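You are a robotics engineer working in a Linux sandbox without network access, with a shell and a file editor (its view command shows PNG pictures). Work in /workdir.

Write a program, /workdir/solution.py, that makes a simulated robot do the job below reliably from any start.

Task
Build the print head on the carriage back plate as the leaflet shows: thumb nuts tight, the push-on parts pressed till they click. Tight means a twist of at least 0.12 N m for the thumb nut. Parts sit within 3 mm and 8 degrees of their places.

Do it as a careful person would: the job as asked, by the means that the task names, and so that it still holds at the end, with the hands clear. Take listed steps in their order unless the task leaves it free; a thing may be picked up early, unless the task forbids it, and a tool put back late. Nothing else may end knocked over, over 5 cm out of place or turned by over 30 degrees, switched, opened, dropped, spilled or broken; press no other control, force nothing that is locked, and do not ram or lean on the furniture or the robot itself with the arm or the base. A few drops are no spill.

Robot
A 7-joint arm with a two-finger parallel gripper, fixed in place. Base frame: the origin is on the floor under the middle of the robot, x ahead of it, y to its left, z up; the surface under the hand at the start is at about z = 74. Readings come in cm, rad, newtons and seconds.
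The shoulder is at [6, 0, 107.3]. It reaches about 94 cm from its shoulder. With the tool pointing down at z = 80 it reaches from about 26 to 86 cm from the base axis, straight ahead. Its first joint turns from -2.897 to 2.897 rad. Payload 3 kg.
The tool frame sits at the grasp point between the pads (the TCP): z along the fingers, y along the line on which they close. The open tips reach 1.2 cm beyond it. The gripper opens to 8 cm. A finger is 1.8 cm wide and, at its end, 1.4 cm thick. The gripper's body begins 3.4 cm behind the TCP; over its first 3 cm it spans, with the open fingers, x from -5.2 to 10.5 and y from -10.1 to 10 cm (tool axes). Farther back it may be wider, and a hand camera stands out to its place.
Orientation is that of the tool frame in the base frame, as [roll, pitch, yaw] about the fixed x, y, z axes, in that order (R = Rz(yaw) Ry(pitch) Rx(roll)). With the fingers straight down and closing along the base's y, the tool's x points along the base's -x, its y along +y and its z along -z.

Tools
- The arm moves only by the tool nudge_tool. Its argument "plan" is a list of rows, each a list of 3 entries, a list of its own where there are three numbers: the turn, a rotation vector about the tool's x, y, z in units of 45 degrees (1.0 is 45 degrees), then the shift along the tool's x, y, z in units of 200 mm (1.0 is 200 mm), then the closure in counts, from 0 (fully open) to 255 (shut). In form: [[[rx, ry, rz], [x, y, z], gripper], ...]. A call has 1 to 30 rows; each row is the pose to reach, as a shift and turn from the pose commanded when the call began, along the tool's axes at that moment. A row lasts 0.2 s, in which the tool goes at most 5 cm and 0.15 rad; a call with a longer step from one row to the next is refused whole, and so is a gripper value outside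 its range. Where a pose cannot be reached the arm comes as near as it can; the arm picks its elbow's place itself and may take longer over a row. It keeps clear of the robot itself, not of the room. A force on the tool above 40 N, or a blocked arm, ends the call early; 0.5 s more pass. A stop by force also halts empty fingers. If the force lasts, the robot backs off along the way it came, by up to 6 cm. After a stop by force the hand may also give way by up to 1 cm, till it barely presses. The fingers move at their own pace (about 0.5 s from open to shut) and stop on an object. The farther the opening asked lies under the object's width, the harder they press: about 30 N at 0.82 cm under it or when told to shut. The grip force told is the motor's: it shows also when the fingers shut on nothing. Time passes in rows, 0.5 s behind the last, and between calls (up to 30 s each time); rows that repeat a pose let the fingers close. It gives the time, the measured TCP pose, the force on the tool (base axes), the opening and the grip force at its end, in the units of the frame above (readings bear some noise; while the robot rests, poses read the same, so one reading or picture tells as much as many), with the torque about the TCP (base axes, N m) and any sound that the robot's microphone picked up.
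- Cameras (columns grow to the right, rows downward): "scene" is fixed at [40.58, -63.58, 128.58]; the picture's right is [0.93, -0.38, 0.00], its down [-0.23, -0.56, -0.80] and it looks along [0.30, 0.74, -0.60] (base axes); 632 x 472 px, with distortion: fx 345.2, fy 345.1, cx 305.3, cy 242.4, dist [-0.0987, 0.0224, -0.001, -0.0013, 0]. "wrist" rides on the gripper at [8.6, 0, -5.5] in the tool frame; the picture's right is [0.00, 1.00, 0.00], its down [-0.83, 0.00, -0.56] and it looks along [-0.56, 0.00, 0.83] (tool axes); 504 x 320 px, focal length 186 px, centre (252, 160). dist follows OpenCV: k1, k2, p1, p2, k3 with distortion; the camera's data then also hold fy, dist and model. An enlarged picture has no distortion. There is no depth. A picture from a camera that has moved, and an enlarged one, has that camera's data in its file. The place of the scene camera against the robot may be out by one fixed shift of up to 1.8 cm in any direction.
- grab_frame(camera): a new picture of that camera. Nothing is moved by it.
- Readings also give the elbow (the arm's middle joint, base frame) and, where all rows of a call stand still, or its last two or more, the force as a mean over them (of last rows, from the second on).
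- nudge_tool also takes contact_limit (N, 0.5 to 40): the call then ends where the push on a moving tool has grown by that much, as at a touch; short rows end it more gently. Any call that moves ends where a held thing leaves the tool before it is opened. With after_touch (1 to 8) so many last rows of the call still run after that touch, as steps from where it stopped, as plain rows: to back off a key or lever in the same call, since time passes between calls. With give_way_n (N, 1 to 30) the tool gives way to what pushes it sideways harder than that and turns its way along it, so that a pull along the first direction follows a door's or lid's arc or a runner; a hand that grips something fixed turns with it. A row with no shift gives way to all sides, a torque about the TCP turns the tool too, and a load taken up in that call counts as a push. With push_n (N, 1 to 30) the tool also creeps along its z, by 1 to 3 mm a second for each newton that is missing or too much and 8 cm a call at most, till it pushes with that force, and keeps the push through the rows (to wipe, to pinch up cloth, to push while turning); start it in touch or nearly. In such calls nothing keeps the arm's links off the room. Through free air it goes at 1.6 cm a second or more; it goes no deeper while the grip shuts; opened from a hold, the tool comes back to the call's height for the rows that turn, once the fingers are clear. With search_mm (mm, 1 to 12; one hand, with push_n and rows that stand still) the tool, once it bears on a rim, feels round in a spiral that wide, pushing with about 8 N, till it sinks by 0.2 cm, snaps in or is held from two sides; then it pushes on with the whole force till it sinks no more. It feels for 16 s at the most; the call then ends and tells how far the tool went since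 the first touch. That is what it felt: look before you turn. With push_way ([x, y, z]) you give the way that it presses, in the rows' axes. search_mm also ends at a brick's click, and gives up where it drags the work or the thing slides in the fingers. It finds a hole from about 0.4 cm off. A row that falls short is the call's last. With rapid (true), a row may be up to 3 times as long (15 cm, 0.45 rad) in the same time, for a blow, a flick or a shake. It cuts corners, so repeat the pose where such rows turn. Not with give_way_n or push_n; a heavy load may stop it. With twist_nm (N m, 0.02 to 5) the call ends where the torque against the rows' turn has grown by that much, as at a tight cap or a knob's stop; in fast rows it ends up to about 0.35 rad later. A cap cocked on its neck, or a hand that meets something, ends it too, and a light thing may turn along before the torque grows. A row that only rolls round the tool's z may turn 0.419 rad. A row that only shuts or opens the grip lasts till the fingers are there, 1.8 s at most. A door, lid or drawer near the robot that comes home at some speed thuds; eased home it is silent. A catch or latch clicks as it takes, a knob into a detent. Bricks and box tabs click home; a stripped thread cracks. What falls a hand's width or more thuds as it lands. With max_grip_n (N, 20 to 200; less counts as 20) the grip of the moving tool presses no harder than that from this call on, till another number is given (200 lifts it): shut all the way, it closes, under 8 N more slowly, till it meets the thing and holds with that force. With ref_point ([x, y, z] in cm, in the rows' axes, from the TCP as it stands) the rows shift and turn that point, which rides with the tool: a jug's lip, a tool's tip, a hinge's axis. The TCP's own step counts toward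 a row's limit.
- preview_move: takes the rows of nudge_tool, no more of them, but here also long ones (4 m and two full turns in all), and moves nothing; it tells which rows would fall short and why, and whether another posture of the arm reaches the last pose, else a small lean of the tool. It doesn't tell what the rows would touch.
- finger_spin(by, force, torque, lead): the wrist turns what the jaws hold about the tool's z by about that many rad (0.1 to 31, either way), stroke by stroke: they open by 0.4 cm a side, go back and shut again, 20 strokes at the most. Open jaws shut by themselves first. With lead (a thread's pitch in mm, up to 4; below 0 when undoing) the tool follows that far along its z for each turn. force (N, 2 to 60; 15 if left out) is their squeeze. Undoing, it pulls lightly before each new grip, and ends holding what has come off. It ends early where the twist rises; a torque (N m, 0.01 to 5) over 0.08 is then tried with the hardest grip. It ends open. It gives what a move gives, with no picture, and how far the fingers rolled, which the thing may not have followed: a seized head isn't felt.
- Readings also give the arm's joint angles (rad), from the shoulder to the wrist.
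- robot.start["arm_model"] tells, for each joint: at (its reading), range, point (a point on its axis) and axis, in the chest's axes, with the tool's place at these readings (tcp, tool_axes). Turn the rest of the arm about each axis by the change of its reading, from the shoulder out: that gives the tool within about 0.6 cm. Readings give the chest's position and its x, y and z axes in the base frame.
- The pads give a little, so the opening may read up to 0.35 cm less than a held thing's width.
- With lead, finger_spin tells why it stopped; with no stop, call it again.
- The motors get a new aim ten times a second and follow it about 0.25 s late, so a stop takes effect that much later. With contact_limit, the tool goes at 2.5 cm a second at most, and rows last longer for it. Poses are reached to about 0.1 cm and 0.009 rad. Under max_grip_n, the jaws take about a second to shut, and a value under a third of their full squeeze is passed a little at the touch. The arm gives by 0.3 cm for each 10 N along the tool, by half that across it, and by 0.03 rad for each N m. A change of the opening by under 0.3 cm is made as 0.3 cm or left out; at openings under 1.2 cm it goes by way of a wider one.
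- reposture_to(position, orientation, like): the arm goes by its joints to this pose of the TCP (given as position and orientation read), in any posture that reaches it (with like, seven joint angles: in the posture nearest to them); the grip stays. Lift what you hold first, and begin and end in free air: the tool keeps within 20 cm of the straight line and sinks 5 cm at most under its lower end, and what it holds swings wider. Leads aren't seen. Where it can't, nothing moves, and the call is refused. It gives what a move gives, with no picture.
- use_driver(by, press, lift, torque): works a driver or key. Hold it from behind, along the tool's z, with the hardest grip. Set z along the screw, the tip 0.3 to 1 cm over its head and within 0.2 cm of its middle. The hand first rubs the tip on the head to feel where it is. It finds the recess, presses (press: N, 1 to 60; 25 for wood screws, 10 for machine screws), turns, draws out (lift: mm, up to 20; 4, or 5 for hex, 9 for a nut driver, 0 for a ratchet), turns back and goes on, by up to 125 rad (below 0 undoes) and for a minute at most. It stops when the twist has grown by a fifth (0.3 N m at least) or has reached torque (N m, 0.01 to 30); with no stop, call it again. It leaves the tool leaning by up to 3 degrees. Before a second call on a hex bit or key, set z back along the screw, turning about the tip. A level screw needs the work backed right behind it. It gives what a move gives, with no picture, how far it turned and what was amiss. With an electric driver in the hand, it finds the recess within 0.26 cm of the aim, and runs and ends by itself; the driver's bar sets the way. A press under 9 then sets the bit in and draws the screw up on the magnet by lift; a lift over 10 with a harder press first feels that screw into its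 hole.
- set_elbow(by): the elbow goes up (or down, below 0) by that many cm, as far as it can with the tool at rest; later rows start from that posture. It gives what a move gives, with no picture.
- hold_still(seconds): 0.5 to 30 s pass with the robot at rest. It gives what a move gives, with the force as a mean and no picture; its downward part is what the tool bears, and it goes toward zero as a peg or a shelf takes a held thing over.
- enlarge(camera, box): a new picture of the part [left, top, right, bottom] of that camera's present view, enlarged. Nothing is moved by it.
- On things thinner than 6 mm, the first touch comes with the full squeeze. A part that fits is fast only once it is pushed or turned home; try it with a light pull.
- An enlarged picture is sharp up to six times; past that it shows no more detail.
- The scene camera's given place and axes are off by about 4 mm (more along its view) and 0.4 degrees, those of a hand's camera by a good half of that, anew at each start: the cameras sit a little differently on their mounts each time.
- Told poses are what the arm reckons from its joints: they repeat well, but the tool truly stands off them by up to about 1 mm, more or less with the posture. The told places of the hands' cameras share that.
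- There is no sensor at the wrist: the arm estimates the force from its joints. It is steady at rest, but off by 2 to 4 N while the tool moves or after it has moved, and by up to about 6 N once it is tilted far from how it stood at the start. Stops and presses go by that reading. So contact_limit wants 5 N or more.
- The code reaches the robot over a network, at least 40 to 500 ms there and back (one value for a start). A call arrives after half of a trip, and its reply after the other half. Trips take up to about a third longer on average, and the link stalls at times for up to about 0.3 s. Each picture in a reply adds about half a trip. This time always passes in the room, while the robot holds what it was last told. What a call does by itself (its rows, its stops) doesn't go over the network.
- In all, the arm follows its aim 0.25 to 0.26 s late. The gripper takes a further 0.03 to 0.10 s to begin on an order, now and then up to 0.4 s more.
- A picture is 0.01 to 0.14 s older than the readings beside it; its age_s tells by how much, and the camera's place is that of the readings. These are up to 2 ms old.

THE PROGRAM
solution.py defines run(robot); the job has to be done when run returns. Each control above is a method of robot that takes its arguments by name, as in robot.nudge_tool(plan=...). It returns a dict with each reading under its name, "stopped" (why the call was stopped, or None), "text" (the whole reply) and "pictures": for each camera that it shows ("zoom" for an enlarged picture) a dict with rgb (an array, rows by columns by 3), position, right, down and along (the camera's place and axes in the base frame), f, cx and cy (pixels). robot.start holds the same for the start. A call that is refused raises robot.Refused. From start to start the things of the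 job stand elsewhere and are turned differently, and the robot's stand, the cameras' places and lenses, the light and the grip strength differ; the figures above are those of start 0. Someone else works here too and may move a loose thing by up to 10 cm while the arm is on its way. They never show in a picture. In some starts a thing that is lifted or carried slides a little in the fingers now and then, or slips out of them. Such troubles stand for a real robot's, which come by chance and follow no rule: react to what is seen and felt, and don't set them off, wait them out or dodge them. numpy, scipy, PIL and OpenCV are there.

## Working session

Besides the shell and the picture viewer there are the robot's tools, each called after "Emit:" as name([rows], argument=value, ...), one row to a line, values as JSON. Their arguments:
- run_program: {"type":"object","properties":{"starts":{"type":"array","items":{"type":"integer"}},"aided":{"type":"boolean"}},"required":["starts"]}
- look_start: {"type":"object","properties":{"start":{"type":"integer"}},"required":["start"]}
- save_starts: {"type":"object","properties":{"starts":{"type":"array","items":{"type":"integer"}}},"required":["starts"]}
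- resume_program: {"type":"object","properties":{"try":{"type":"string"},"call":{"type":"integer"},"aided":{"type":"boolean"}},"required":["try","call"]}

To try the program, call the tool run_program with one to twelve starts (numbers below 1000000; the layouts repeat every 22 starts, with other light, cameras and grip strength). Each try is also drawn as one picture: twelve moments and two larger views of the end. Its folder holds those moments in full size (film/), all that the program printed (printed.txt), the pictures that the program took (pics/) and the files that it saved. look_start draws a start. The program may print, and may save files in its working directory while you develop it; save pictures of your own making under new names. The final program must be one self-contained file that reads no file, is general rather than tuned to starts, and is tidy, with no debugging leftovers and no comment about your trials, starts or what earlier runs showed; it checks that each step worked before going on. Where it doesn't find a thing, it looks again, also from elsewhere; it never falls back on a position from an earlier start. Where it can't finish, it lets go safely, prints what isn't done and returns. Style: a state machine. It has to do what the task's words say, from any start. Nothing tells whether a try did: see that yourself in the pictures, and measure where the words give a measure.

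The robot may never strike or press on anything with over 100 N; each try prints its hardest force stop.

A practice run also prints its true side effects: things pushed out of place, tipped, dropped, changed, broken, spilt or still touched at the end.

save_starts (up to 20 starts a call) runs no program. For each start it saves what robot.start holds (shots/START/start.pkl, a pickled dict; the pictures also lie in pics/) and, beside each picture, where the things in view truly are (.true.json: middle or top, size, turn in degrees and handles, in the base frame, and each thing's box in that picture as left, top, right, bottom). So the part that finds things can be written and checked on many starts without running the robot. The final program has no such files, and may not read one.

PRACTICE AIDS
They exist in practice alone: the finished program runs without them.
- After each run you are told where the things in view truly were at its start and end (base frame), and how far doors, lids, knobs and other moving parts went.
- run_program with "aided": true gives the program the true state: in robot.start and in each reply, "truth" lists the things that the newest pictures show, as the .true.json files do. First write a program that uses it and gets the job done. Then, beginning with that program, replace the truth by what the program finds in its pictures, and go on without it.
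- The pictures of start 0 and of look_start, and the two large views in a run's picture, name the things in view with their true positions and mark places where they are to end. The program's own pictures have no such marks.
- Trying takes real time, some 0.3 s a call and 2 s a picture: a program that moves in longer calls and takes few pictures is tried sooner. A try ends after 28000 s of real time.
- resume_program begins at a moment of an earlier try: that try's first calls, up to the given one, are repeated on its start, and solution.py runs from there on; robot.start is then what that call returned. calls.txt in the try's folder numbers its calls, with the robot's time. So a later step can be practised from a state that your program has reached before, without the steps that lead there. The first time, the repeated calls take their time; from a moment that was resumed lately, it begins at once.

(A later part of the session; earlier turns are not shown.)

Emit:
run_program(starts=[212,213,214,215,216,217,220,221,222,223,224,225])

```text
start 212: the program ran to its end; ended at 1159 s after 576 calls; force stops 0; side effects: none; picture: runs/042_start212/film.png
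truly, at the start (base frame, cm): wheel spacer middle [48.3, 23.8, 74.5], turned 64.0 degrees; carriage wheel middle [42.2, 33.3, 74.5], turned 168.0 degrees; wheel spacer middle [76.0, 42.9, 74.5], turned -68.0 degrees; carriage wheel middle [53.1, 39.7, 74.5], turned -130.0 degrees; wheel spacer middle [74.5, 6.8, 74.5], turned -46.0 degrees; carriage wheel middle [74.8, 12.6, 74.5], turned 43.0 degrees; wheel spacer middle [63.9, -8.1, 74.5], turned 29.0 degrees; carriage wheel middle [68.9, 15.8, 74.5], turned 30.0 degrees; carriage front plate middle [66.3, 2.9, 75.4], turned -87.0 degrees; hot end middle [53.7, -5.9, 75.1], turned -50.0 degrees; hot end fan middle [75.5, 26.5, 74.5], turned 152.0 degrees; thumb nut middle [74.0, 17.9, 74.6], turned -127.0 degrees; thumb nut middle [68.3, 35.4, 74.6], turned -97.0 degrees; thumb nut middle [39.5, 38.7, 74.6], turned -16.0 degrees; thumb nut middle [51.9, 30.7, 74.6], turned 43.0 degrees; hot end clamp middle [60.1, 35.7, 74.5], turned -112.0 degrees
truly, at the end (base frame, cm): carriage wheel middle [58.1, 27.1, 76.5], turned 154.0 degrees; carriage front plate middle [60.6, 21.4, 78.4], turned -90.0 degrees; hot end middle [61.3, 21.5, 79.2], turned -90.0 degrees; hot end fan middle [61.1, 21.4, 81.5], turned -90.0 degrees; thumb nut middle [58.1, 15.9, 78.8], turned 113.0 degrees; thumb nut middle [64.1, 16.9, 78.8], turned -129.0 degrees; thumb nut middle [64.1, 26.1, 78.8], turned -32.0 degrees; thumb nut middle [58.1, 27.1, 78.8], turned 12.0 degrees; hot end clamp middle [63.9, 21.4, 79.4], turned -90.0 degrees; fan shroud middle [61.1, 21.4, 80.4], turned 90.0 degrees; fan guard middle [61.1, 21.4, 82.4], turned 90.0 degrees; yellow air duct middle [57.3, 23.6, 79.2], turned -90.0 degrees; green air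 duct middle [57.3, 19.3, 79.2], turned -90.0 degrees; carriage back plate middle [61.1, 21.5, 76.7], turned -90.0 degrees; print head leaflet middle [91.9, 21.5, 87.3], turned -90.0 degrees; fan cover middle [61.5, -17.5, 76.9], turned -180.0 degrees
The print head is built.
done 20 real 2152 cpu 39

start 213: the program ran to its end; ended at 1224 s after 606 calls; force stops 0; side effects: none; picture: runs/042_start213/film.png
truly, at the start (base frame, cm): wheel spacer middle [56.0, 43.4, 74.5], turned 173.0 degrees; carriage wheel middle [50.4, 34.0, 74.5], turned 65.0 degrees; carriage wheel middle [58.1, 47.5, 74.5], turned -68.0 degrees; wheel spacer middle [66.9, 4.2, 74.5], turned 133.0 degrees; carriage wheel middle [47.6, 23.1, 74.5], turned 176.0 degrees; wheel spacer middle [42.9, 15.2, 74.5], turned -161.0 degrees; carriage wheel middle [75.2, 47.6, 74.5], turned 123.0 degrees; carriage front plate middle [57.2, 8.3, 75.4], turned -92.0 degrees; hot end middle [69.2, 12.8, 75.1], turned -86.0 degrees; hot end fan middle [75.5, 26.8, 74.5], turned -174.0 degrees; thumb nut middle [72.4, 21.1, 74.6], turned -67.0 degrees; thumb nut middle [61.8, 41.6, 74.6], turned -78.0 degrees; thumb nut middle [73.3, 41.9, 74.6], turned 106.0 degrees; thumb nut middle [76.2, 35.0, 74.6], turned 129.0 degrees; hot end clamp middle [76.3, 3.8, 74.5], turned -130.0 degrees; fan shroud middle [68.2, -1.7, 76.3], turned -135.0 degrees
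truly, at the end (base frame, cm): carriage front plate middle [60.6, 26.6, 78.4], turned -90.0 degrees; hot end middle [61.2, 26.6, 79.2], turned -90.0 degrees; hot end fan middle [61.2, 26.6, 81.5], turned 90.0 degrees; thumb nut middle [64.1, 21.9, 78.8], turned -22.0 degrees; thumb nut middle [64.1, 31.1, 78.8], turned -49.0 degrees; thumb nut middle [58.1, 32.1, 78.8], turned 61.0 degrees; thumb nut middle [58.1, 20.9, 78.8], turned 128.0 degrees; hot end clamp middle [63.9, 26.6, 79.4], turned 90.0 degrees; fan shroud middle [61.1, 26.6, 80.4], turned -90.0 degrees; fan guard middle [61.1, 26.6, 82.4], turned 180.0 degrees; yellow air duct middle [57.3, 28.7, 79.2], turned -90.0 degrees; green air duct middle [57.3, 24.4, 79.2], turned -90.0 degrees; carriage back plate middle [61.1, 26.5, 76.7], turned -90.0 degrees; print head leaflet middle [92.1, 25.9, 87.3], turned -89.0 degrees; fan cover middle [61.5, -12.5, 76.9], turned -180.0 degrees
The print head is built.
done 20 real 2304 cpu 42

start 214: the program ran to its end; ended at 891 s after 561 calls; force stops 0; side effects: none; picture: runs/042_start214/film.png
truly, at the start (base frame, cm): wheel spacer middle [45.0, 15.1, 74.5], turned 95.0 degrees; carriage wheel middle [44.3, 30.3, 74.5], turned 153.0 degrees; carriage wheel middle [49.8, 27.9, 74.5], turned -1.0 degrees; carriage wheel middle [44.2, 20.2, 74.5], turned 143.0 degrees; wheel spacer middle [60.0, 4.7, 74.5], turned 94.0 degrees; carriage wheel middle [69.8, 23.8, 74.5], turned 173.0 degrees; carriage front plate middle [44.8, 2.0, 75.4], turned 92.0 degrees; hot end middle [60.9, -8.0, 75.1], turned -44.0 degrees; hot end fan middle [71.1, 3.7, 74.5], turned -57.0 degrees; thumb nut middle [62.0, 31.2, 74.6], turned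 58.0 degrees; thumb nut middle [72.5, 11.4, 74.6], turned 78.0 degrees; thumb nut middle [77.4, 32.6, 74.6], turned -19.0 degrees; thumb nut middle [47.4, 37.4, 74.6], turned 85.0 degrees; hot end clamp middle [69.0, -15.2, 74.5], turned 173.0 degrees; fan shroud middle [70.3, -3.7, 76.3], turned -62.0 degrees; fan guard middle [69.4, 29.2, 74.4], turned 5.0 degrees
truly, at the end (base frame, cm): carriage front plate middle [60.6, 16.6, 78.4], turned -90.0 degrees; hot end middle [61.2, 16.6, 79.2], turned -90.0 degrees; hot end fan middle [61.1, 16.6, 81.5], turned -90.0 degrees; thumb nut middle [64.1, 11.9, 78.8], turned 73.0 degrees; thumb nut middle [58.1, 22.1, 78.8], turned 123.0 degrees; thumb nut middle [58.1, 10.9, 78.8], turned -18.0 degrees; thumb nut middle [64.1, 21.1, 78.8], turned 55.0 degrees; hot end clamp middle [63.9, 16.6, 79.4], turned 90.0 degrees; fan shroud middle [61.1, 16.6, 80.4], turned -90.0 degrees; fan guard middle [61.1, 16.6, 82.4], turned 0.0 degrees; yellow air duct middle [57.3, 18.7, 79.2], turned -90.0 degrees; green air duct middle [57.3, 14.4, 79.2], turned -90.0 degrees; carriage back plate middle [61.1, 16.5, 76.7], turned -90.0 degrees; print head leaflet middle [92.2, 19.9, 87.3], turned -90.0 degrees; fan cover middle [61.5, -22.5, 76.9], turned -180.0 degrees
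The print head is built.
done 20 real 1926 cpu 41

start 215: the program ran to its end; ended at 985 s after 612 calls; force stops 0; side effects: none; picture: runs/042_start215/film.png
truly, at the start (base frame, cm): wheel spacer middle [32.7, 58.2, 74.5], turned -77.0 degrees; carriage wheel middle [34.0, 63.1, 74.5], turned 56.0 degrees; wheel spacer middle [61.0, 38.3, 74.5], turned -87.0 degrees; carriage wheel middle [34.4, 45.0, 74.5], turned -46.0 degrees; wheel spacer middle [44.9, 69.8, 74.5], turned 174.0 degrees; carriage wheel middle [39.7, 77.3, 74.5], turned -148.0 degrees; wheel spacer middle [36.6, 22.5, 74.5], turned -111.0 degrees; carriage wheel middle [39.4, 35.3, 74.5], turned -13.0 degrees; carriage front plate middle [52.9, 34.7, 75.4], turned -45.0 degrees; hot end middle [53.7, 59.4, 75.1], turned 8.0 degrees; hot end fan middle [24.4, 47.0, 74.5], turned 123.0 degrees; thumb nut middle [29.2, 52.8, 74.6], turned 159.0 degrees; thumb nut middle [53.7, 45.7, 74.6], turned -50.0 degrees; thumb nut middle [20.2, 57.9, 74.6], turned -146.0 degrees; hot end clamp middle [38.9, 68.6, 74.5], turned 146.0 degrees; fan shroud middle [63.3, 50.3, 76.3], turned -131.0 degrees
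truly, at the end (base frame, cm): carriage wheel middle [43.9, 45.3, 76.5], turned 139.0 degrees; carriage front plate middle [41.7, 51.0, 78.4], turned -45.0 degrees; hot end middle [42.2, 51.5, 79.2], turned -45.0 degrees; hot end fan middle [42.1, 51.4, 81.5], turned -135.0 degrees; thumb nut middle [36.0, 53.2, 78.8], turned 128.0 degrees; thumb nut middle [47.4, 50.2, 78.8], turned -80.0 degrees; thumb nut middle [43.9, 45.2, 78.8], turned 179.0 degrees; thumb nut middle [41.0, 56.7, 78.8], turned -161.0 degrees; fan shroud middle [42.1, 51.4, 80.4], turned 135.0 degrees; fan guard middle [42.1, 51.4, 82.4], turned 135.0 degrees; yellow air duct middle [37.8, 50.2, 79.2], turned -45.0 degrees; green air duct middle [40.9, 47.1, 79.2], turned -45.0 degrees; carriage back plate middle [42.1, 51.3, 76.7], turned -45.0 degrees; print head leaflet middle [63.1, 74.2, 87.3], turned -45.0 degrees; fan cover middle [70.0, 24.0, 76.9], turned -135.0 degrees
The print head is built.
done 20 real 1975 cpu 41

start 216: the program ran to its end; ended at 1053 s after 618 calls; force stops 0; side effects: none; picture: runs/042_start216/film.png
truly, at the start (base frame, cm): carriage wheel middle [51.7, 37.6, 74.5], turned -11.0 degrees; carriage wheel middle [73.7, 44.1, 74.5], turned -3.0 degrees; carriage wheel middle [51.9, 25.6, 74.5], turned -114.0 degrees; carriage wheel middle [44.3, 25.0, 74.5], turned 70.0 degrees; carriage front plate middle [45.5, 12.3, 75.4], turned 45.0 degrees; hot end middle [67.8, 6.8, 75.1], turned 132.0 degrees; hot end fan middle [73.2, 30.5, 74.5], turned -92.0 degrees; thumb nut middle [72.7, 20.9, 74.6], turned 97.0 degrees; thumb nut middle [65.7, 16.2, 74.6], turned 128.0 degrees; thumb nut middle [67.5, 45.4, 74.6], turned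 -164.0 degrees; thumb nut middle [58.3, 45.4, 74.6], turned 140.0 degrees; hot end clamp middle [70.4, 51.3, 74.5], turned 84.0 degrees; fan shroud middle [87.0, 7.4, 76.3], turned 173.0 degrees; fan guard middle [71.6, 38.8, 74.4], turned -91.0 degrees; yellow air duct middle [59.2, 18.9, 75.1], turned 36.0 degrees; green air duct middle [70.6, 16.1, 75.1], turned 119.0 degrees
truly, at the end (base frame, cm): carriage wheel middle [58.1, 26.0, 76.5], turned -62.0 degrees; carriage front plate middle [60.6, 31.6, 78.4], turned -90.0 degrees; hot end middle [61.2, 31.6, 79.2], turned -90.0 degrees; hot end fan middle [73.2, 30.5, 74.5], turned -92.0 degrees; thumb nut middle [58.0, 26.0, 78.8], turned 87.0 degrees; thumb nut middle [64.1, 36.2, 78.8], turned -179.0 degrees; thumb nut middle [64.0, 27.0, 78.8], turned 155.0 degrees; hot end clamp middle [63.9, 31.6, 79.4], turned -90.0 degrees; fan shroud middle [92.5, 7.0, 76.3], turned -4.0 degrees; fan guard middle [71.6, 38.8, 74.4], turned -91.0 degrees; yellow air duct middle [57.3, 33.8, 79.2], turned -90.0 degrees; green air duct middle [57.3, 29.4, 79.2], turned -90.0 degrees; print head leaflet middle [92.1, 33.5, 87.3], turned -89.0 degrees; control board leaflet middle [91.9, -23.0, 87.3], turned -90.0 degrees; fan cover middle [61.5, -7.5, 76.9], turned -180.0 degrees; carriage back plate middle [61.1, 31.6, 76.7], turned -90.0 degrees
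Stopping: the shroud could not be fitted
Not fitted: shroud, fan, guard
done 17 real 2015 cpu 128

start 217: the program ran to its end; ended at 943 s after 540 calls; force stops 0; side effects: none; picture: runs/042_start217/film.png
truly, at the start (base frame, cm): wheel spacer middle [42.0, 23.1, 74.5], turned 147.0 degrees; carriage wheel middle [51.5, 18.6, 74.5], turned 128.0 degrees; carriage wheel middle [36.8, 23.8, 74.5], turned 132.0 degrees; wheel spacer middle [47.1, 12.5, 74.5], turned 173.0 degrees; carriage wheel middle [42.1, 27.5, 74.5], turned -147.0 degrees; carriage wheel middle [55.2, 27.5, 74.5], turned 125.0 degrees; carriage front plate middle [59.3, -1.2, 75.4], turned -91.0 degrees; hot end middle [70.3, 2.5, 75.1], turned -90.0 degrees; hot end fan middle [75.4, 19.5, 74.5], turned 103.0 degrees; thumb nut middle [42.0, 16.5, 74.6], turned 135.0 degrees; thumb nut middle [50.6, 28.1, 74.6], turned 69.0 degrees; thumb nut middle [71.0, 25.6, 74.6], turned -165.0 degrees; thumb nut middle [55.0, 34.3, 74.6], turned -44.0 degrees; hot end clamp middle [75.5, -9.1, 74.5], turned -35.0 degrees; fan shroud middle [48.0, 5.6, 76.3], turned 82.0 degrees; fan guard middle [72.5, 35.7, 74.4], turned -17.0 degrees
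truly, at the end (base frame, cm): carriage front plate middle [60.6, 16.6, 78.4], turned -90.0 degrees; hot end middle [61.3, 16.6, 79.2], turned -91.0 degrees; hot end fan middle [61.1, 16.6, 81.5], turned 0.0 degrees; thumb nut middle [64.1, 11.9, 78.8], turned 120.0 degrees; thumb nut middle [64.1, 21.1, 78.8], turned 39.0 degrees; thumb nut middle [58.1, 10.9, 78.8], turned 180.0 degrees; thumb nut middle [58.1, 22.1, 78.8], turned -44.0 degrees; hot end clamp middle [63.9, 16.5, 79.4], turned 90.0 degrees; fan shroud middle [61.1, 16.6, 80.4], turned 90.0 degrees; fan guard middle [61.1, 16.6, 82.4], turned 0.0 degrees; yellow air duct middle [57.3, 18.7, 79.2], turned -90.0 degrees; green air duct middle [57.3, 14.4, 79.2], turned -91.0 degrees; carriage back plate middle [61.1, 16.5, 76.7], turned -90.0 degrees; print head leaflet middle [91.9, 16.5, 87.3], turned -90.0 degrees; fan cover middle [61.5, -22.5, 76.9], turned -180.0 degrees
The print head is built.
done 20 real 1945 cpu 41

start 220: the program ran to its end; ended at 1108 s after 563 calls; force stops 0; side effects: none; picture: runs/042_start220/film.png
truly, at the start (base frame, cm): wheel spacer middle [65.1, 37.4, 74.5], turned 125.0 degrees; carriage wheel middle [71.0, 15.3, 74.5], turned 64.0 degrees; wheel spacer middle [50.1, 25.6, 74.5], turned -38.0 degrees; carriage wheel middle [70.8, 36.2, 74.5], turned -80.0 degrees; carriage wheel middle [63.9, 29.5, 74.5], turned -84.0 degrees; wheel spacer middle [51.2, 7.8, 74.5], turned -139.0 degrees; carriage wheel middle [68.6, 19.9, 74.5], turned -171.0 degrees; carriage front plate middle [61.5, -7.8, 75.4], turned -106.0 degrees; hot end middle [76.7, 2.1, 75.1], turned -21.0 degrees; hot end fan middle [69.0, 4.1, 74.5], turned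 12.0 degrees; thumb nut middle [61.0, 35.8, 74.6], turned -86.0 degrees; thumb nut middle [46.1, 27.1, 74.6], turned 101.0 degrees; thumb nut middle [75.8, 12.3, 74.6], turned -102.0 degrees; thumb nut middle [74.1, 42.4, 74.6], turned 163.0 degrees; hot end clamp middle [75.4, 26.8, 74.5], turned 32.0 degrees; fan shroud middle [76.5, 17.4, 76.3], turned -87.0 degrees
truly, at the end (base frame, cm): carriage front plate middle [60.5, 16.5, 78.4], turned -90.0 degrees; hot end middle [61.1, 16.4, 79.2], turned -89.0 degrees; hot end fan middle [60.9, 16.4, 81.5], turned 0.0 degrees; thumb nut middle [64.0, 11.9, 78.8], turned -101.0 degrees; thumb nut middle [64.0, 21.1, 78.8], turned 86.0 degrees; thumb nut middle [58.0, 10.9, 78.8], turned -148.0 degrees; thumb nut middle [58.0, 22.1, 78.8], turned 133.0 degrees; hot end clamp middle [63.8, 16.5, 79.4], turned 90.0 degrees; fan shroud middle [61.0, 16.5, 80.4], turned -90.0 degrees; fan guard middle [61.0, 16.5, 82.4], turned -90.0 degrees; yellow air duct middle [57.2, 18.6, 79.2], turned -90.0 degrees; green air duct middle [57.2, 14.3, 79.2], turned -90.0 degrees; carriage back plate middle [61.0, 16.5, 76.7], turned -90.0 degrees; print head leaflet middle [91.9, 16.5, 87.3], turned -90.0 degrees; fan cover middle [61.5, -22.5, 76.9], turned -180.0 degrees
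The print head is built.
done 20 real 2098 cpu 40

start 221: the program ran to its end; ended at 1032 s after 618 calls; force stops 0; side effects: none; picture: runs/042_start221/film.png
truly, at the start (base frame, cm): carriage wheel middle [37.3, 5.7, 74.5], turned 111.0 degrees; wheel spacer middle [72.6, 22.8, 74.5], turned -81.0 degrees; carriage wheel middle [39.3, -0.9, 74.5], turned 16.0 degrees; carriage wheel middle [77.7, 3.6, 74.5], turned -68.0 degrees; wheel spacer middle [61.0, 26.2, 74.5], turned 1.0 degrees; carriage wheel middle [68.5, 26.9, 74.5], turned 4.0 degrees; carriage front plate middle [55.4, -10.7, 75.4], turned -92.0 degrees; hot end middle [68.4, -7.3, 75.1], turned -100.0 degrees; hot end fan middle [48.0, 7.4, 74.5], turned -120.0 degrees; thumb nut middle [69.6, 19.5, 74.6], turned 4.0 degrees; thumb nut middle [60.4, 16.1, 74.7], turned 3.0 degrees; thumb nut middle [51.4, 16.6, 74.6], turned 85.0 degrees; thumb nut middle [51.9, 25.0, 74.6], turned -110.0 degrees; hot end clamp middle [77.1, 9.3, 74.5], turned -32.0 degrees; fan shroud middle [69.4, 13.0, 76.3], turned -107.0 degrees; fan guard middle [76.4, 16.7, 74.4], turned 17.0 degrees
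truly, at the end (base frame, cm): carriage wheel middle [58.1, 12.2, 76.5], turned 115.0 degrees; carriage front plate middle [60.6, 6.6, 78.4], turned -90.0 degrees; hot end middle [61.3, 6.7, 79.2], turned -1.0 degrees; hot end fan middle [61.1, 6.6, 81.5], turned 0.0 degrees; thumb nut middle [64.1, 2.0, 78.8], turned -40.0 degrees; thumb nut middle [58.1, 1.0, 78.8], turned -71.0 degrees; thumb nut middle [64.1, 11.2, 78.8], turned 55.0 degrees; thumb nut middle [58.1, 12.2, 78.8], turned -125.0 degrees; hot end clamp middle [63.9, 6.6, 79.4], turned -90.0 degrees; fan shroud middle [61.1, 6.6, 80.4], turned 90.0 degrees; fan guard middle [61.1, 6.6, 82.4], turned 90.0 degrees; yellow air duct middle [57.3, 8.8, 79.2], turned -90.0 degrees; green air duct middle [57.3, 4.4, 79.2], turned -91.0 degrees; carriage back plate middle [61.1, 6.6, 76.7], turned -90.0 degrees; print head leaflet middle [91.9, 6.5, 87.3], turned -90.0 degrees; fan cover middle [61.5, -32.5, 76.9], turned -180.0 degrees
The print head is built.
done 20 real 1964 cpu 52

start 222: the program ran to its end; ended at 1109 s after 542 calls; force stops 0; side effects: none; picture: runs/042_start222/film.png
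truly, at the start (base frame, cm): wheel spacer middle [48.3, 34.1, 74.5], turned -114.0 degrees; carriage wheel middle [65.5, 36.1, 74.5], turned 178.0 degrees; wheel spacer middle [45.3, 26.0, 74.5], turned -34.0 degrees; carriage wheel middle [77.6, 29.6, 74.5], turned -101.0 degrees; carriage wheel middle [73.0, 27.5, 74.5], turned 136.0 degrees; wheel spacer middle [59.7, 32.7, 74.5], turned 94.0 degrees; carriage wheel middle [42.8, 33.2, 74.5], turned -20.0 degrees; carriage front plate middle [61.3, -1.4, 75.4], turned 107.0 degrees; hot end middle [39.6, 8.9, 75.1], turned 127.0 degrees; hot end fan middle [72.5, 21.5, 74.5], turned -90.0 degrees; thumb nut middle [76.1, 50.8, 74.6], turned 126.0 degrees; thumb nut middle [59.1, 41.2, 74.6], turned 123.0 degrees; thumb nut middle [70.0, 11.7, 74.6], turned -131.0 degrees; thumb nut middle [72.4, 38.5, 74.6], turned 162.0 degrees; hot end clamp middle [69.6, 17.5, 74.5], turned -180.0 degrees; fan shroud middle [74.5, -2.5, 76.3], turned -119.0 degrees
truly, at the end (base frame, cm): carriage wheel middle [57.9, 27.2, 76.5], turned 154.0 degrees; carriage front plate middle [60.4, 21.5, 78.4], turned -90.0 degrees; hot end middle [61.0, 21.6, 79.2], turned -90.0 degrees; hot end fan middle [60.9, 21.5, 81.5], turned 90.0 degrees; thumb nut middle [57.9, 16.0, 78.8], turned -64.0 degrees; thumb nut middle [63.9, 17.0, 78.8], turned 93.0 degrees; thumb nut middle [58.0, 27.2, 78.8], turned -147.0 degrees; thumb nut middle [64.0, 26.2, 78.8], turned 162.0 degrees; hot end clamp middle [63.7, 21.5, 79.4], turned -90.0 degrees; fan shroud middle [60.9, 21.5, 80.4], turned -90.0 degrees; fan guard middle [60.9, 21.5, 82.4], turned 180.0 degrees; yellow air duct middle [57.1, 23.7, 79.2], turned -90.0 degrees; green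 air duct middle [57.1, 19.4, 79.2], turned -90.0 degrees; carriage back plate middle [60.9, 21.6, 76.7], turned -90.0 degrees; print head leaflet middle [91.9, 21.5, 87.3], turned -90.0 degrees; fan cover middle [61.5, -17.5, 76.9], turned -180.0 degrees
The print head is built.
done 20 real 2062 cpu 41

start 223: the program ran to its end; ended at 948 s after 544 calls; force stops 0; side effects: none; picture: runs/042_start223/film.png
truly, at the start (base frame, cm): wheel spacer middle [35.9, 69.5, 74.5], turned -126.0 degrees; carriage wheel middle [25.0, 39.3, 74.5], turned -51.0 degrees; carriage wheel middle [27.3, 56.0, 74.5], turned 80.0 degrees; carriage wheel middle [21.2, 43.5, 74.5], turned -123.0 degrees; wheel spacer middle [38.3, 42.4, 74.5], turned 120.0 degrees; carriage wheel middle [30.8, 59.3, 74.5], turned 135.0 degrees; carriage front plate middle [50.2, 27.5, 75.4], turned -60.0 degrees; hot end middle [36.4, 30.5, 75.1], turned -27.0 degrees; hot end fan middle [34.9, 39.4, 74.5], turned -46.0 degrees; thumb nut middle [51.2, 41.5, 74.6], turned -21.0 degrees; thumb nut middle [30.3, 45.8, 74.6], turned 47.0 degrees; thumb nut middle [22.1, 51.6, 74.6], turned -119.0 degrees; thumb nut middle [48.8, 66.0, 74.6], turned -26.0 degrees; hot end clamp middle [39.8, 72.4, 74.5], turned -92.0 degrees; fan shroud middle [56.5, 58.4, 76.3], turned 101.0 degrees; fan guard middle [32.2, 81.6, 74.4], turned 24.0 degrees
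truly, at the end (base frame, cm): carriage front plate middle [41.6, 50.9, 78.4], turned -45.0 degrees; hot end middle [42.1, 51.3, 79.2], turned -45.0 degrees; hot end fan middle [42.0, 51.2, 81.5], turned 45.0 degrees; thumb nut middle [47.4, 50.1, 78.8], turned -21.0 degrees; thumb nut middle [36.0, 53.1, 78.8], turned 66.0 degrees; thumb nut middle [40.9, 56.6, 78.8], turned -134.0 degrees; thumb nut middle [43.9, 45.2, 78.8], turned -56.0 degrees; hot end clamp middle [44.0, 53.2, 79.4], turned 135.0 degrees; fan shroud middle [42.0, 51.3, 80.4], turned 135.0 degrees; fan guard middle [42.0, 51.3, 82.4], turned -135.0 degrees; yellow air duct middle [37.8, 50.1, 79.2], turned -46.0 degrees; green air duct middle [40.8, 47.0, 79.2], turned -45.0 degrees; carriage back plate middle [42.0, 51.2, 76.7], turned -45.0 degrees; print head leaflet middle [63.9, 73.1, 87.3], turned -45.0 degrees; fan cover middle [70.0, 24.0, 76.9], turned -135.0 degrees
The print head is built.
done 20 real 1917 cpu 43

start 224: the program ran to its end; ended at 991 s after 560 calls; force stops 0; side effects: none; picture: runs/042_start224/film.png
truly, at the start (base frame, cm): wheel spacer middle [65.3, -2.4, 74.5], turned -86.0 degrees; carriage wheel middle [41.2, 25.6, 74.5], turned 25.0 degrees; wheel spacer middle [44.7, 20.6, 74.5], turned -70.0 degrees; carriage wheel middle [69.0, 21.8, 74.5], turned -124.0 degrees; wheel spacer middle [61.5, -18.1, 74.5], turned -160.0 degrees; carriage wheel middle [51.4, 17.3, 74.5], turned -11.0 degrees; wheel spacer middle [48.8, 22.2, 74.5], turned -132.0 degrees; carriage wheel middle [81.8, 35.3, 74.5], turned 24.0 degrees; carriage front plate middle [37.4, -3.4, 75.4], turned -73.0 degrees; hot end middle [70.6, -4.2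, 75.1], turned 159.0 degrees; hot end fan middle [57.2, 24.4, 74.5], turned 113.0 degrees; thumb nut middle [38.6, 19.4, 74.6], turned -30.0 degrees; thumb nut middle [63.4, 25.9, 74.6], turned 135.0 degrees; thumb nut middle [74.1, 5.1, 74.6], turned 112.0 degrees; thumb nut middle [54.4, 29.9, 74.6], turned 80.0 degrees; hot end clamp middle [77.8, -1.5, 74.5], turned 57.0 degrees
truly, at the end (base frame, cm): carriage front plate middle [60.6, 11.5, 78.4], turned -90.0 degrees; hot end middle [61.3, 11.5, 79.2], turned -90.0 degrees; hot end fan middle [61.1, 11.5, 81.5], turned -91.0 degrees; thumb nut middle [64.1, 16.1, 78.8], turned -46.0 degrees; thumb nut middle [58.1, 5.9, 78.8], turned 75.0 degrees; thumb nut middle [64.1, 6.9, 78.8], turned 126.0 degrees; thumb nut middle [58.1, 17.1, 78.8], turned 65.0 degrees; hot end clamp middle [63.9, 11.5, 79.4], turned 90.0 degrees; fan shroud middle [61.1, 11.5, 80.4], turned -91.0 degrees; fan guard middle [61.1, 11.5, 82.4], turned -91.0 degrees; yellow air duct middle [57.3, 13.7, 79.2], turned -90.0 degrees; green air duct middle [57.3, 9.3, 79.2], turned -90.0 degrees; carriage back plate middle [61.1, 11.5, 76.7], turned -90.0 degrees; print head leaflet middle [92.1, 9.9, 87.3], turned -90.0 degrees; fan cover middle [61.5, -27.5, 76.9], turned -180.0 degrees
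The print head is built.
done 20 real 2012 cpu 42

start 225: the program ran to its end; ended at 177 s after 120 calls; force stops 0; side effects: none; picture: runs/042_start225/film.png
truly, at the start (base frame, cm): carriage wheel middle [71.2, -2.0, 74.5], turned -57.0 degrees; wheel spacer middle [45.8, 12.7, 74.5], turned 140.0 degrees; carriage wheel middle [49.4, 24.9, 74.5], turned -27.0 degrees; carriage wheel middle [49.9, 8.0, 74.5], turned 70.0 degrees; wheel spacer middle [49.5, 20.1, 74.5], turned -19.0 degrees; carriage wheel middle [64.4, 24.3, 74.5], turned 176.0 degrees; carriage front plate middle [52.7, -13.1, 75.4], turned -92.0 degrees; hot end middle [75.4, 21.1, 75.1], turned 135.0 degrees; hot end fan middle [75.0, 12.8, 74.5], turned -167.0 degrees; thumb nut middle [42.8, -0.4, 74.6], turned -1.0 degrees; thumb nut middle [71.5, 3.1, 74.6], turned -67.0 degrees; thumb nut middle [44.0, 18.1, 74.6], turned -53.0 degrees; thumb nut middle [59.8, 24.2, 74.6], turned 161.0 degrees; hot end clamp middle [61.9, -14.7, 74.5], turned 71.0 degrees; fan shroud middle [45.1, -25.6, 76.3], turned -4.0 degrees; fan guard middle [34.6, 15.8, 74.4], turned 64.0 degrees
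truly, at the end (base frame, cm): wheel spacer middle [83.5, 39.3, 74.5], turned -163.0 degrees; carriage wheel middle [71.2, -2.0, 74.5], turned -57.0 degrees; carriage wheel middle [49.9, 8.0, 74.5], turned 70.0 degrees; carriage front plate middle [52.7, -13.1, 75.4], turned -92.0 degrees; hot end middle [75.4, 21.1, 75.1], turned 135.0 degrees; hot end fan middle [75.0, 12.8, 74.5], turned -167.0 degrees; thumb nut middle [42.8, -0.4, 74.6], turned -1.0 degrees; thumb nut middle [71.5, 3.1, 74.6], turned -67.0 degrees; hot end clamp middle [61.9, -14.7, 74.5], turned 71.0 degrees; fan shroud middle [45.1, -25.6, 76.3], turned -4.0 degrees; fan guard middle [34.6, 15.8, 74.4], turned 64.0 degrees; yellow air duct middle [71.4, -20.3, 75.1], turned -136.0 degrees; green air duct middle [77.8, -7.4, 75.1], turned 150.0 degrees; print head leaflet middle [92.3, 5.7, 87.3], turned -90.0 degrees; folding card middle [91.9, 68.0, 87.3], turned -90.0 degrees; carriage back plate middle [61.1, 6.5, 76.7], turned -90.0 degrees
Stopping: the spacer could not be fitted
Not fitted: spacer, wheel, wheel, wheel, wheel, front plate, thumb nut, thumb nut, thumb nut, thumb nut, hot end, clamp, yellow duct, green duct, shroud, fan, guard
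done 3 real 184 cpu 51
```

```bash
cd /workdir; cat runs/042_start225/log.txt | cut -c1-260 | tail -50
```

```text
96 gripped 1.05 34.80 [-.01 -.06 .05 .002 -.002 -.000]
100 held 1.00 [.09 .00 -.05 -.000 -.007 .000] [.08 .05 .01] #20
100 base back plate 0.91 [78.00] [.10 .04 -.00 -.000 -.000 -.001] #21
101 over [-.05 .09 .03 .000 -.000 -.005]
104 lower 2.55 of 4.02 [-.04 -.09 2.55 -.001 .001 -.005] [1.00 1.00 .70]  row 13: touch
106 base back plate 0.70 [64.00] [-.12 -.10 -.00 -.000 -.000 .000] #22
106 CHECK spacer 0.91 [70.00] [.06 -.01 2.51 .007 .002 -.000] #23
110 push touch [.01 -.02 2.53 -.000 .003 .002]  row 8: touch
113 push 14 [.06 -.01 .03 -.000 .003 .002] [.10 -1.10 1.30]  
115 base back plate 0.83 [64.00] [.03 .04 -.00 -.000 -.000 .000] #24
115 CHECK spacer 0.92 [72.00] [-.10 -.05 .12 .007 -.003 .000] #25
-- call 78 real 100
115 approach spacer [81.40 30.63 74.50] shift [.00 -.00 1.00] 0.00 0.28 0 1.40
119 close look 0.17 [.78 -.79 -.00 .000 -.000 .000] #26
122 scan [81.40 30.63 74.50] [('spacer', [83.5, 39.3, 74.5], 0.92)] [('spacer', [83.0, 14.0], 0.51), ('spacer', [83.0, 48.0], 0.59), ('spacer', [84.0, 26.0], 0.82), ('spacer', [86.0, 27.0], 0.86)] #27
-- call 84 real 105
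125 scan [83.46 39.28 74.50] [('spacer', [83.6, 39.2, 74.5], 0.9)] [('spacer', [101.0, 26.0], 0.82), ('spacer', [83.0, 26.0], 0.79), ('spacer', [87.0, 27.0], 0.82), ('spacer', [89.0, 26.0], 0.69)] #28
-- call 86 real 110
128 scan [83.57 39.22 74.50] [('spacer', [83.4, 39.3, 74.5], 0.87)] [('spacer', [101.0, 26.0], 0.88), ('spacer', [83.0, 26.0], 0.78), ('spacer', [86.0, 26.0], 0.85), ('spacer', [89.0, 27.0], 0.77)] #29
-- call 88 real 113
132 scan [83.45 39.34 74.50] [('spacer', [83.5, 39.3, 74.5], 0.85)] [('spacer', [101.0, 26.0], 0.89), ('spacer', [83.0, 48.0], 0.58), ('spacer', [83.0, 26.0], 0.78), ('spacer', [87.0, 27.0], 0.74), ('spacer', [89.0, 26.0], 0.71)] #30
-- call 90 real 120
135 scan [83.46 39.33 74.50] [('spacer', [83.5, 39.3, 74.5], 0.89)] [('spacer', [101.0, 26.0], 0.84), ('spacer', [83.0, 48.0], 0.52), ('spacer', [83.0, 26.0], 0.79), ('spacer', [85.0, 26.0], 0.86), ('spacer', [87.0, 26.0], 0.65), ('spacer', [89.0, 27.0], 0.7)]
-- call 92 real 126
138 scan [83.52 39.34 74.50] [('spacer', [83.5, 39.3, 74.5], 0.91)] [('spacer', [101.0, 26.0], 0.81), ('spacer', [83.0, 48.0], 0.58), ('spacer', [83.0, 26.0], 0.79), ('spacer', [87.0, 26.0], 0.67), ('spacer', [85.0, 26.0], 0.86), ('spacer', [88.0, 27.0], 0.84)
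-- call 94 real 134
141 scan [83.52 39.34 74.50] [('spacer', [83.5, 39.3, 74.5], 0.9)] [('spacer', [101.0, 26.0], 0.81), ('spacer', [83.0, 48.0], 0.6), ('spacer', [83.0, 26.0], 0.78), ('spacer', [86.0, 26.0], 0.85), ('spacer', [90.0, 26.0], 0.63)] #33
-- call 96 real 139
144 scan [83.53 39.31 74.50] [('spacer', [83.5, 39.4, 74.5], 0.9)] [('spacer', [101.0, 26.0], 0.88), ('spacer', [83.0, 48.0], 0.53), ('spacer', [83.0, 26.0], 0.79), ('spacer', [88.0, 27.0], 0.69), ('spacer', [85.0, 26.0], 0.85), ('spacer', [92.0, 26.0], 0.75),
-- call 98 real 145
147 scan [83.48 39.35 74.50] [('spacer', [83.5, 39.4, 74.5], 0.84)] [('spacer', [101.0, 26.0], 0.9), ('spacer', [83.0, 47.0], 0.59), ('spacer', [83.0, 26.0], 0.78), ('spacer', [86.0, 26.0], 0.85), ('spacer', [90.0, 26.0], 0.67)] #35
-- call 100 real 149
150 scan [83.50 39.35 74.50] [('spacer', [83.5, 39.3, 74.5], 0.9)] [('spacer', [101.0, 26.0], 0.87), ('spacer', [83.0, 26.0], 0.78), ('spacer', [86.0, 26.0], 0.85), ('spacer', [91.0, 26.0], 0.86)] #36
-- call 102 real 152
153 scan [83.46 39.35 74.50] [('spacer', [83.5, 39.3, 74.5], 0.83)] [('spacer', [101.0, 26.0], 0.87), ('spacer', [83.0, 26.0], 0.78), ('spacer', [83.0, 48.0], 0.56), ('spacer', [86.0, 26.0], 0.83), ('spacer', [88.0, 27.0], 0.83), ('spacer', [88.0, 27.0], 0.82)
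-- call 104 real 156
156 scan [83.52 39.35 74.50] [('spacer', [83.5, 39.3, 74.5], 0.85)] [('spacer', [101.0, 26.0], 0.88), ('spacer', [83.0, 48.0], 0.58), ('spacer', [83.0, 26.0], 0.79), ('spacer', [86.0, 26.0], 0.85), ('spacer', [88.0, 26.0], 0.62)] #38
-- call 106 real 161
159 scan [83.52 39.35 74.50] [('spacer', [83.5, 39.3, 74.5], 0.83)] [('spacer', [101.0, 26.0], 0.88), ('spacer', [83.0, 48.0], 0.57), ('spacer', [83.0, 26.0], 0.78), ('spacer', [86.0, 26.0], 0.84), ('spacer', [89.0, 27.0], 0.62), ('spacer', [85.0, 26.0], 0.86)
-- call 108 real 164
162 scan [83.52 39.34 74.50] [('spacer', [83.5, 39.3, 74.5], 0.83)] [('spacer', [101.0, 26.0], 0.84), ('spacer', [83.0, 48.0], 0.58), ('spacer', [83.0, 26.0], 0.79), ('spacer', [88.0, 26.0], 0.68), ('spacer', [85.0, 26.0], 0.86), ('spacer', [88.0, 27.0], 0.78)
-- call 110 real 168
165 scan [83.52 39.34 74.50] [('spacer', [83.5, 39.3, 74.5], 0.85)] [('spacer', [101.0, 26.0], 0.87), ('spacer', [83.0, 47.0], 0.52), ('spacer', [83.0, 26.0], 0.79), ('spacer', [86.0, 26.0], 0.8), ('spacer', [85.0, 26.0], 0.86)] #41
-- call 112 real 171
168 scan [83.50 39.33 74.50] [('spacer', [83.5, 39.3, 74.5], 0.87)] [('spacer', [101.0, 26.0], 0.86), ('spacer', [83.0, 48.0], 0.57), ('spacer', [83.0, 26.0], 0.79), ('spacer', [88.0, 26.0], 0.68), ('spacer', [85.0, 26.0], 0.86)] #42
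-- call 114 real 175
171 scan [83.50 39.33 74.50] [('spacer', [83.5, 39.4, 74.5], 0.91)] [('spacer', [101.0, 26.0], 0.85), ('spacer', [83.0, 47.0], 0.51), ('spacer', [83.0, 26.0], 0.79), ('spacer', [85.0, 26.0], 0.86), ('spacer', [89.0, 27.0], 0.73)] #43
-- call 116 real 179
174 scan [83.52 39.36 74.50] [('spacer', [83.5, 39.3, 74.5], 0.89)] [('spacer', [101.0, 26.0], 0.87), ('spacer', [83.0, 26.0], 0.79), ('spacer', [85.0, 26.0], 0.85), ('spacer', [89.0, 26.0], 0.66), ('spacer', [88.0, 26.0], 0.6)] #44
-- call 118 real 183
```

```bash
cd /workdir && grep -n -E "shroud|drag|back off|LOST|set down|survey" runs/042_start216/log.txt | cut -c1-260 | tail -60; echo; grep -n -E "LOST|hot end" runs/042_start221/log.txt | cut -c1-260
```

```text
12:42 scan [76.56 8.56 74.03] [('green duct', [70.6, 16.1, 75.1], 0.86)] [('hot end', [68.0, 7.0], 0.72), ('shroud', [87.0, 7.0], 0.72), ('wheel', [68.0, 6.0], 0.55), ('spacer', [68.0, 8.0], 0.57)] #8
14:50 scan [86.99 7.39 76.28] [('shroud', [86.9, 7.4, 76.3], 0.76)] [] #10
15:50 survey 20 missing [] early ['shroud']
17:50 approach shroud [86.94 7.39 76.28] shift [-.00 .00 1.00] 3.01 -0.63 0 0.20
19:65 back off 4.89 [.03 .06 .29 .003 -.000 -.001]  row 6: touch
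20:74 scan [86.95 7.36 76.27] [('shroud', [87.0, 7.3, 76.3], 0.77)] [] #12
50:136 set down [44.49 45.52 75.65] True True 1.68 0.18 [1.10 1.00 -.80] [-.00 .01 1.00]
66:171 set down [44.49 45.52 75.53] True True 1.83 -0.01 [.30 -2.10 .20] [.01 -.00 1.00]
112:255 set down [46.49 35.52 75.59] True True 1.80 0.01 [-.40 -1.00 -1.10] [-.00 -.00 1.00]
258:793 set down [46.49 39.52 75.50] False True 0.02 1.63 [-.10 -.10 -.60] [-.37 .93 .00]
264:816 set down [46.49 37.52 76.36] True True 1.79 -0.00 [-1.40 -1.50 1.30] [.00 .15 .99]
282:858 set down [60.49 13.52 76.13] True True 1.85 -0.04 [-.90 -.10 1.20] [.01 .00 1.00]
300:898 LOST green duct [66.39 21.06 81.11] rel [10.48 5.87 7.08] from [70.36 16.51 76.00]  row 7: the held thing left the tool
315:922 approach shroud [86.97 7.34 76.28] shift [-.00 -.00 1.00] 3.01 -0.63 0 0.20
319:933 LOST shroud [86.97 7.32 79.40] rel [24.28 26.41 5.37] from [85.22 7.58 76.90]  row 2: the held thing left the tool
320:941 scan [86.97 7.32 81.68] [('shroud', [87.3, 6.2, 76.2], 0.95), ('spacer', [89.3, 12.8, 74.6], 0.57)] [('spacer', [95.0, 13.0], 0.53), ('spacer', [99.0, 13.0], 0.57), ('spacer', [83.0, 13.0], 0.52), ('spacer', [100.0, -2.0], 0.67), ('spacer', [83.0, -3.0
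322:941 approach shroud [87.27 6.17 76.25] shift [-1.00 -.00 .00] 3.14 -0.63 -0.17 0.60
326:958 LOST shroud [85.04 6.09 82.86] rel [25.50 24.47 8.83] from [87.26 6.13 78.30]  row 2: the held thing left the tool
327:966 scan [87.32 6.09 82.87] [('shroud', [92.5, 7.1, 76.3], 0.77)] [('spacer', [91.0, 13.0], 0.54), ('spacer', [83.0, 13.0], 0.52), ('spacer', [100.0, -2.0], 0.71), ('spacer', [89.0, 13.0], 0.52), ('spacer', [83.0, -3.0], 0.62), ('spacer', [94.0, 19.0], 0.5
330:971 scan [92.48 7.11 76.28] [('shroud', [92.5, 7.1, 76.3], 0.76)] [('spacer', [101.0, 13.0], 0.54), ('spacer', [83.0, 20.0], 0.57), ('spacer', [91.0, 13.0], 0.51), ('spacer', [83.0, 13.0], 0.52), ('spacer', [85.0, -2.0], 0.58), ('spacer', [100.0, -2.0], 0.
332:976 scan [92.50 7.08 76.28] [('shroud', [92.5, 7.1, 76.3], 0.76)] [('spacer', [101.0, 13.0], 0.61), ('spacer', [92.0, 13.0], 0.53), ('spacer', [83.0, 13.0], 0.57), ('spacer', [100.0, -2.0], 0.71), ('spacer', [88.0, -2.0], 0.54), ('spacer', [89.0, -2.0], 0.
334:981 scan [92.49 7.09 76.28] [('shroud', [92.5, 7.1, 76.3], 0.74)] [('spacer', [101.0, 13.0], 0.53), ('spacer', [83.0, 20.0], 0.53), ('spacer', [92.0, 13.0], 0.51), ('spacer', [83.0, 13.0], 0.55), ('spacer', [100.0, -2.0], 0.72), ('spacer', [119.0, -9.0], 0
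336:986 scan [92.49 7.09 76.28] [('shroud', [92.5, 7.1, 76.3], 0.8)] [('spacer', [101.0, 13.0], 0.61), ('spacer', [83.0, 13.0], 0.57), ('spacer', [91.0, 13.0], 0.52), ('spacer', [100.0, -2.0], 0.77), ('spacer', [84.0, -3.0], 0.91), ('spacer', [89.0, -2.0], 0.5
338:992 scan [92.49 7.08 76.28] [('shroud', [92.5, 7.1, 76.3], 0.74)] [('spacer', [101.0, 13.0], 0.58), ('spacer', [83.0, 13.0], 0.53), ('spacer', [100.0, -2.0], 0.74), ('spacer', [119.0, -9.0], 0.79), ('spacer', [91.0, -2.0], 0.53)] #131
340:996 scan [92.48 7.09 76.28] [('shroud', [92.5, 7.1, 76.3], 0.75)] [('spacer', [101.0, 13.0], 0.6), ('spacer', [90.0, 13.0], 0.54), ('spacer', [100.0, -2.0], 0.68), ('spacer', [87.0, -2.0], 0.58)] #132
342:1002 scan [92.49 7.08 76.28] [('shroud', [92.5, 7.1, 76.3], 0.76)] [('spacer', [101.0, 13.0], 0.62), ('spacer', [83.0, 20.0], 0.58), ('spacer', [88.0, 13.0], 0.51), ('spacer', [83.0, 13.0], 0.59), ('spacer', [100.0, -2.0], 0.72), ('spacer', [95.0, 20.0], 0
344:1006 scan [92.48 7.08 76.28] [('shroud', [92.5, 7.1, 76.3], 0.74)] [('spacer', [101.0, 13.0], 0.54), ('spacer', [88.0, 12.0], 0.52), ('spacer', [83.0, 13.0], 0.55), ('spacer', [91.0, 13.0], 0.58), ('spacer', [100.0, -2.0], 0.7)] #134
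346:1011 scan [92.48 7.08 76.28] [('shroud', [92.5, 7.1, 76.3], 0.77)] [('spacer', [101.0, 13.0], 0.59), ('spacer', [83.0, 20.0], 0.54), ('spacer', [90.0, 13.0], 0.51), ('spacer', [83.0, 13.0], 0.51), ('spacer', [91.0, 13.0], 0.56), ('spacer', [100.0, -2.0], 0
348:1016 scan [92.48 7.09 76.28] [('shroud', [92.5, 7.1, 76.3], 0.77)] [('spacer', [92.0, 13.0], 0.52), ('spacer', [83.0, 13.0], 0.55), ('spacer', [85.0, -2.0], 0.57), ('spacer', [100.0, -2.0], 0.65), ('spacer', [87.0, -2.0], 0.53)] #136
350:1022 scan [92.46 7.07 76.28] [('shroud', [92.5, 7.1, 76.3], 0.77)] [('spacer', [91.0, 13.0], 0.51), ('spacer', [83.0, 13.0], 0.56), ('spacer', [84.0, -3.0], 1.0), ('spacer', [101.0, -2.0], 0.71), ('spacer', [88.0, -2.0], 0.53)] #137
352:1027 scan [92.50 7.08 76.28] [('shroud', [92.5, 7.1, 76.3], 0.75)] [('spacer', [101.0, 13.0], 0.63), ('spacer', [83.0, 21.0], 0.55), ('spacer', [83.0, 13.0], 0.55), ('spacer', [92.0, 13.0], 0.51), ('spacer', [100.0, -2.0], 0.74), ('spacer', [85.0, -2.0], 0
354:1032 scan [92.49 7.08 76.28] [('shroud', [92.5, 7.1, 76.3], 0.76)] [('spacer', [101.0, 13.0], 0.57), ('spacer', [91.0, 13.0], 0.52), ('spacer', [83.0, 13.0], 0.59), ('spacer', [85.0, -2.0], 0.55), ('spacer', [100.0, -2.0], 0.76), ('spacer', [117.0, -9.0], 
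356:1037 scan [92.50 7.10 76.28] [('shroud', [92.5, 7.1, 76.3], 0.77)] [('spacer', [101.0, 13.0], 0.54), ('spacer', [83.0, 13.0], 0.59), ('spacer', [84.0, -2.0], 0.67), ('spacer', [100.0, -2.0], 0.71), ('spacer', [90.0, -2.0], 0.54), ('spacer', [118.0, -9.0], 
358:1042 scan [92.50 7.09 76.28] [('shroud', [92.5, 7.1, 76.3], 0.77)] [('spacer', [101.0, 13.0], 0.54), ('spacer', [83.0, 13.0], 0.6), ('spacer', [100.0, -2.0], 0.76), ('spacer', [85.0, -2.0], 0.52), ('spacer', [90.0, -2.0], 0.59), ('spacer', [117.0, -9.0], 0
360:1048 scan [92.50 7.09 76.28] [('shroud', [92.5, 7.1, 76.3], 0.76)] [('spacer', [83.0, 21.0], 0.63), ('spacer', [83.0, 13.0], 0.55), ('spacer', [100.0, -2.0], 0.66), ('spacer', [84.0, -2.0], 0.7), ('spacer', [89.0, -2.0], 0.51), ('spacer', [118.0, -9.0], 0.

6:28 scan [58.51 -16.51 74.06] [('front plate', [55.5, -10.7, 75.4], 0.88), ('green duct', [51.3, -25.0, 75.1], 0.78), ('spacer', [67.4, -16.1, 74.5], 0.87)] [('hot end', [68.0, -7.0], 0.69), ('wheel', [69.0, -7.0], 0.6), ('thumb nut', [69.0, -23.0], 0.52), ('
7:33 scan [58.54 6.49 74.06] [('thumb nut', [60.5, 16.1, 74.7], 0.96), ('wheel', [68.6, 26.9, 74.5], 0.85)] [('hot end', [68.0, -7.0], 0.58), ('shroud', [70.0, 13.0], 0.87), ('thumb nut', [70.0, 19.0], 0.99), ('yellow duct', [70.0, 19.0], 0.55), ('spacer', [69
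13:55 scan [68.40 -7.28 75.08] [('hot end', [68.2, -7.2, 75.1], 0.71)] [('spacer', [82.0, -14.0], 0.74)] #10
30:87 LOST spacer [64.18 7.55 81.01] rel [-1.07 3.63 6.95] from [61.06 26.17 75.42]  row 6: the held thing left the tool
235:755 approach hot end [68.23 -7.25 75.08] shift [.00 .00 1.00] -0.18 0.00 0 1.40
239:767 LOST hot end [62.18 -11.30 79.39] rel [17.79 1.66 5.33] from [68.72 -7.36 75.58]  row 3: the held thing left the tool
240:768 scan [62.25 -11.34 80.49] [('hot end', [61.2, -16.6, 75.1], 0.71)] [] #95
243:772 approach hot end [61.15 -16.63 75.08] seat [.00 .00 1.00] 0.00 0.00 0 1.40
250:792 CHECK hot end 0.89 [726.00] [.00 .04 -.01 .002 -.001 -.001] #100
```

```bash
cd /workdir && sed -n 270,362p src/h_job.py
```

```text
    def choose(self):
        """Picks the next step of the leaflet, a part for it and the way to take that part."""
        bench = self.bench
        checkpoint(self)
        self.step = step = next((step for step in self.steps if step.thing is None), None)
        if step is None:
            return self.finish
        self.early = [thing for thing in self.early if thing in bench.loose]
        things = [thing for thing in bench.loose if thing.kind is step.kind]
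        if not things and not self.early:
            return self.look_again
        step.tries += 1
        if step.tries > MOST_TRIES:
            return self.give_up(f"the {step.kind.name} could not be fitted")
        self.places = None
        self.plan = plan_for(self.early[:1] or things, None if self.early else bench.seat_of(step), bench)
        if self.plan:
            return self.measure_head if self.plan.to_seat and step.kind in (PLATE, HOT_END) else self.approach
        if self.early:
            self.early.pop(0)
            return self.choose
        return self.seek(things[0])

    def measure_head(self):
        """Finds how the print head lies in its holder, from above its middle."""
        frame = self.bench.back.frame
        if self.travel(tool_pose(apply(frame, (0, 2.5, 11)), yaw_of(frame) + math.pi / 2), FULL_OPENING):
            studs = apply(frame, [(*stud, z) for stud in STUDS for z in (2, 5)])
            self.find_base(self.eye.on(studs, 1.5), self.step.base)
        return self.approach

    def approach(self):
        """Hovers over the part and finds it exactly."""
        plan, thing, kind = self.plan, self.plan.thing, self.plan.thing.kind
        note("approach", thing.kind.name, thing.middle, "seat" if plan.to_seat else "right" if plan.turn_up else "shift" if plan.drag is None else "drag", thing.frame[2, :3], plan.grasp.heading, plan.grasp.lean, plan.grasp.skew, plan.grasp.room)
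        if not self.travel(shift(*HOVER * thing.up) @ plan.grasp.tool, plan.grasp.opening):
            return self.back_off
        picture = self.picture_of(thing, max(5.5 - kind.radius, 1.5))
        angles = (0, -0.08, 0.08) if kind.period or not thing.upright else (0,)
        frames = [nudged(thing.frame, np.array([0, 0, 0, 0, 0, angle])) for angle in angles]
        fit = search(picture, kind.shape, frames, 0.8, 0.08, (0.5, 0.5, 0.04, 0.005, 0.005, 0.2))
        note("close look", fit.share, twist_between(thing.frame, fit.frame), pictures=[(picture, [Thing(thing.kind, fit.frame)])])
        if (fit.share < 0.75 or kind in self.tumbled) and not thing.perched:
            other = identify(picture, kind, picture.project(apply(fit.frame, kind.patch)), kind.rests)
            if other.share > 0.6 and other.evidence > 1.2 * fit.evidence + 5:
                note("lies otherwise", other.share, other.evidence, fit.evidence, twist_between(fit.frame, other.frame), pictures=[(picture, [Thing(kind, other.frame)])])
                thing.frame = other.frame
                return self.choose
        faint = any(norm(place - apply(fit.frame, kind.middle)) < 0.3 for place in self.faint)
        if fit.share < (0.36 if faint else 0.58):
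            self.faint.append(apply(fit.frame, kind.middle))
            return self.seek(thing)
        tool = level_change(thing.frame, fit.frame) @ plan.grasp.tool
        thing.frame = fit.frame
        self.plan = replace(plan, grasp=replace(plan.grasp, tool=tool))
        return self.reach

    def reach(self):
        """Lowers the open fingers round the part."""
        arm, plan, up = self.arm, self.plan, self.plan.thing.up
        over = arm.move(shift(*(HOVER - 1) * up) @ plan.grasp.tool)
        if not over or arm.descend(np.linspace(0, HOVER - 1, 7)[1:], 12, up=up):
            return self.back_off
        return self.take if plan.drag is None else self.drag

    def drag(self):
        """Drags the part out into the open with the fingertips."""
        arm, plan = self.arm, self.plan
        arm.follow([shift(*done * plan.drag) @ arm.aim for done in np.linspace(0, 1, 17)[1:]], contact_limit=14)
        note("dragged", twist_between(plan.grasp.tool, arm.tool), extra(arm.reply))
        arm.move(shift(*-0.8 * unit(plan.drag)) @ arm.aim)
        arm.rise(HOVER)
        plan.thing.frame = shift(*DRAG * unit(plan.drag)) @ plan.thing.frame
        return self.seek(plan.thing)

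    def take(self):
        """Shuts the fingers; their opening tells whether they have the part."""
        arm, plan = self.arm, self.plan
        arm.grip(0)
        note("gripped", arm.opening, arm.reply["grasp_force"], twist_between(plan.grasp.tool, arm.tool))
        if not -0.5 < arm.opening - plan.grasp.grip.width < 0.25 + 2 * abs(plan.grasp.skew):
            arm.grip(plan.grasp.opening)
            return self.back_off
        self.hold = inverse(arm.tool) @ plan.grasp.tool @ plan.hold
        self.hold[1, 3] = plan.hold[1, 3]
        self.bench.loose.remove(plan.thing)
        self.early = [thing for thing in self.early if thing is not plan.thing]
        self.pushes, self.fast = 0, False
        return self.carry if plan.to_seat else self.set_down

    def back_off(self):
        """The empty hand met something or missed its part: it rises, and the part is looked for anew."""
```

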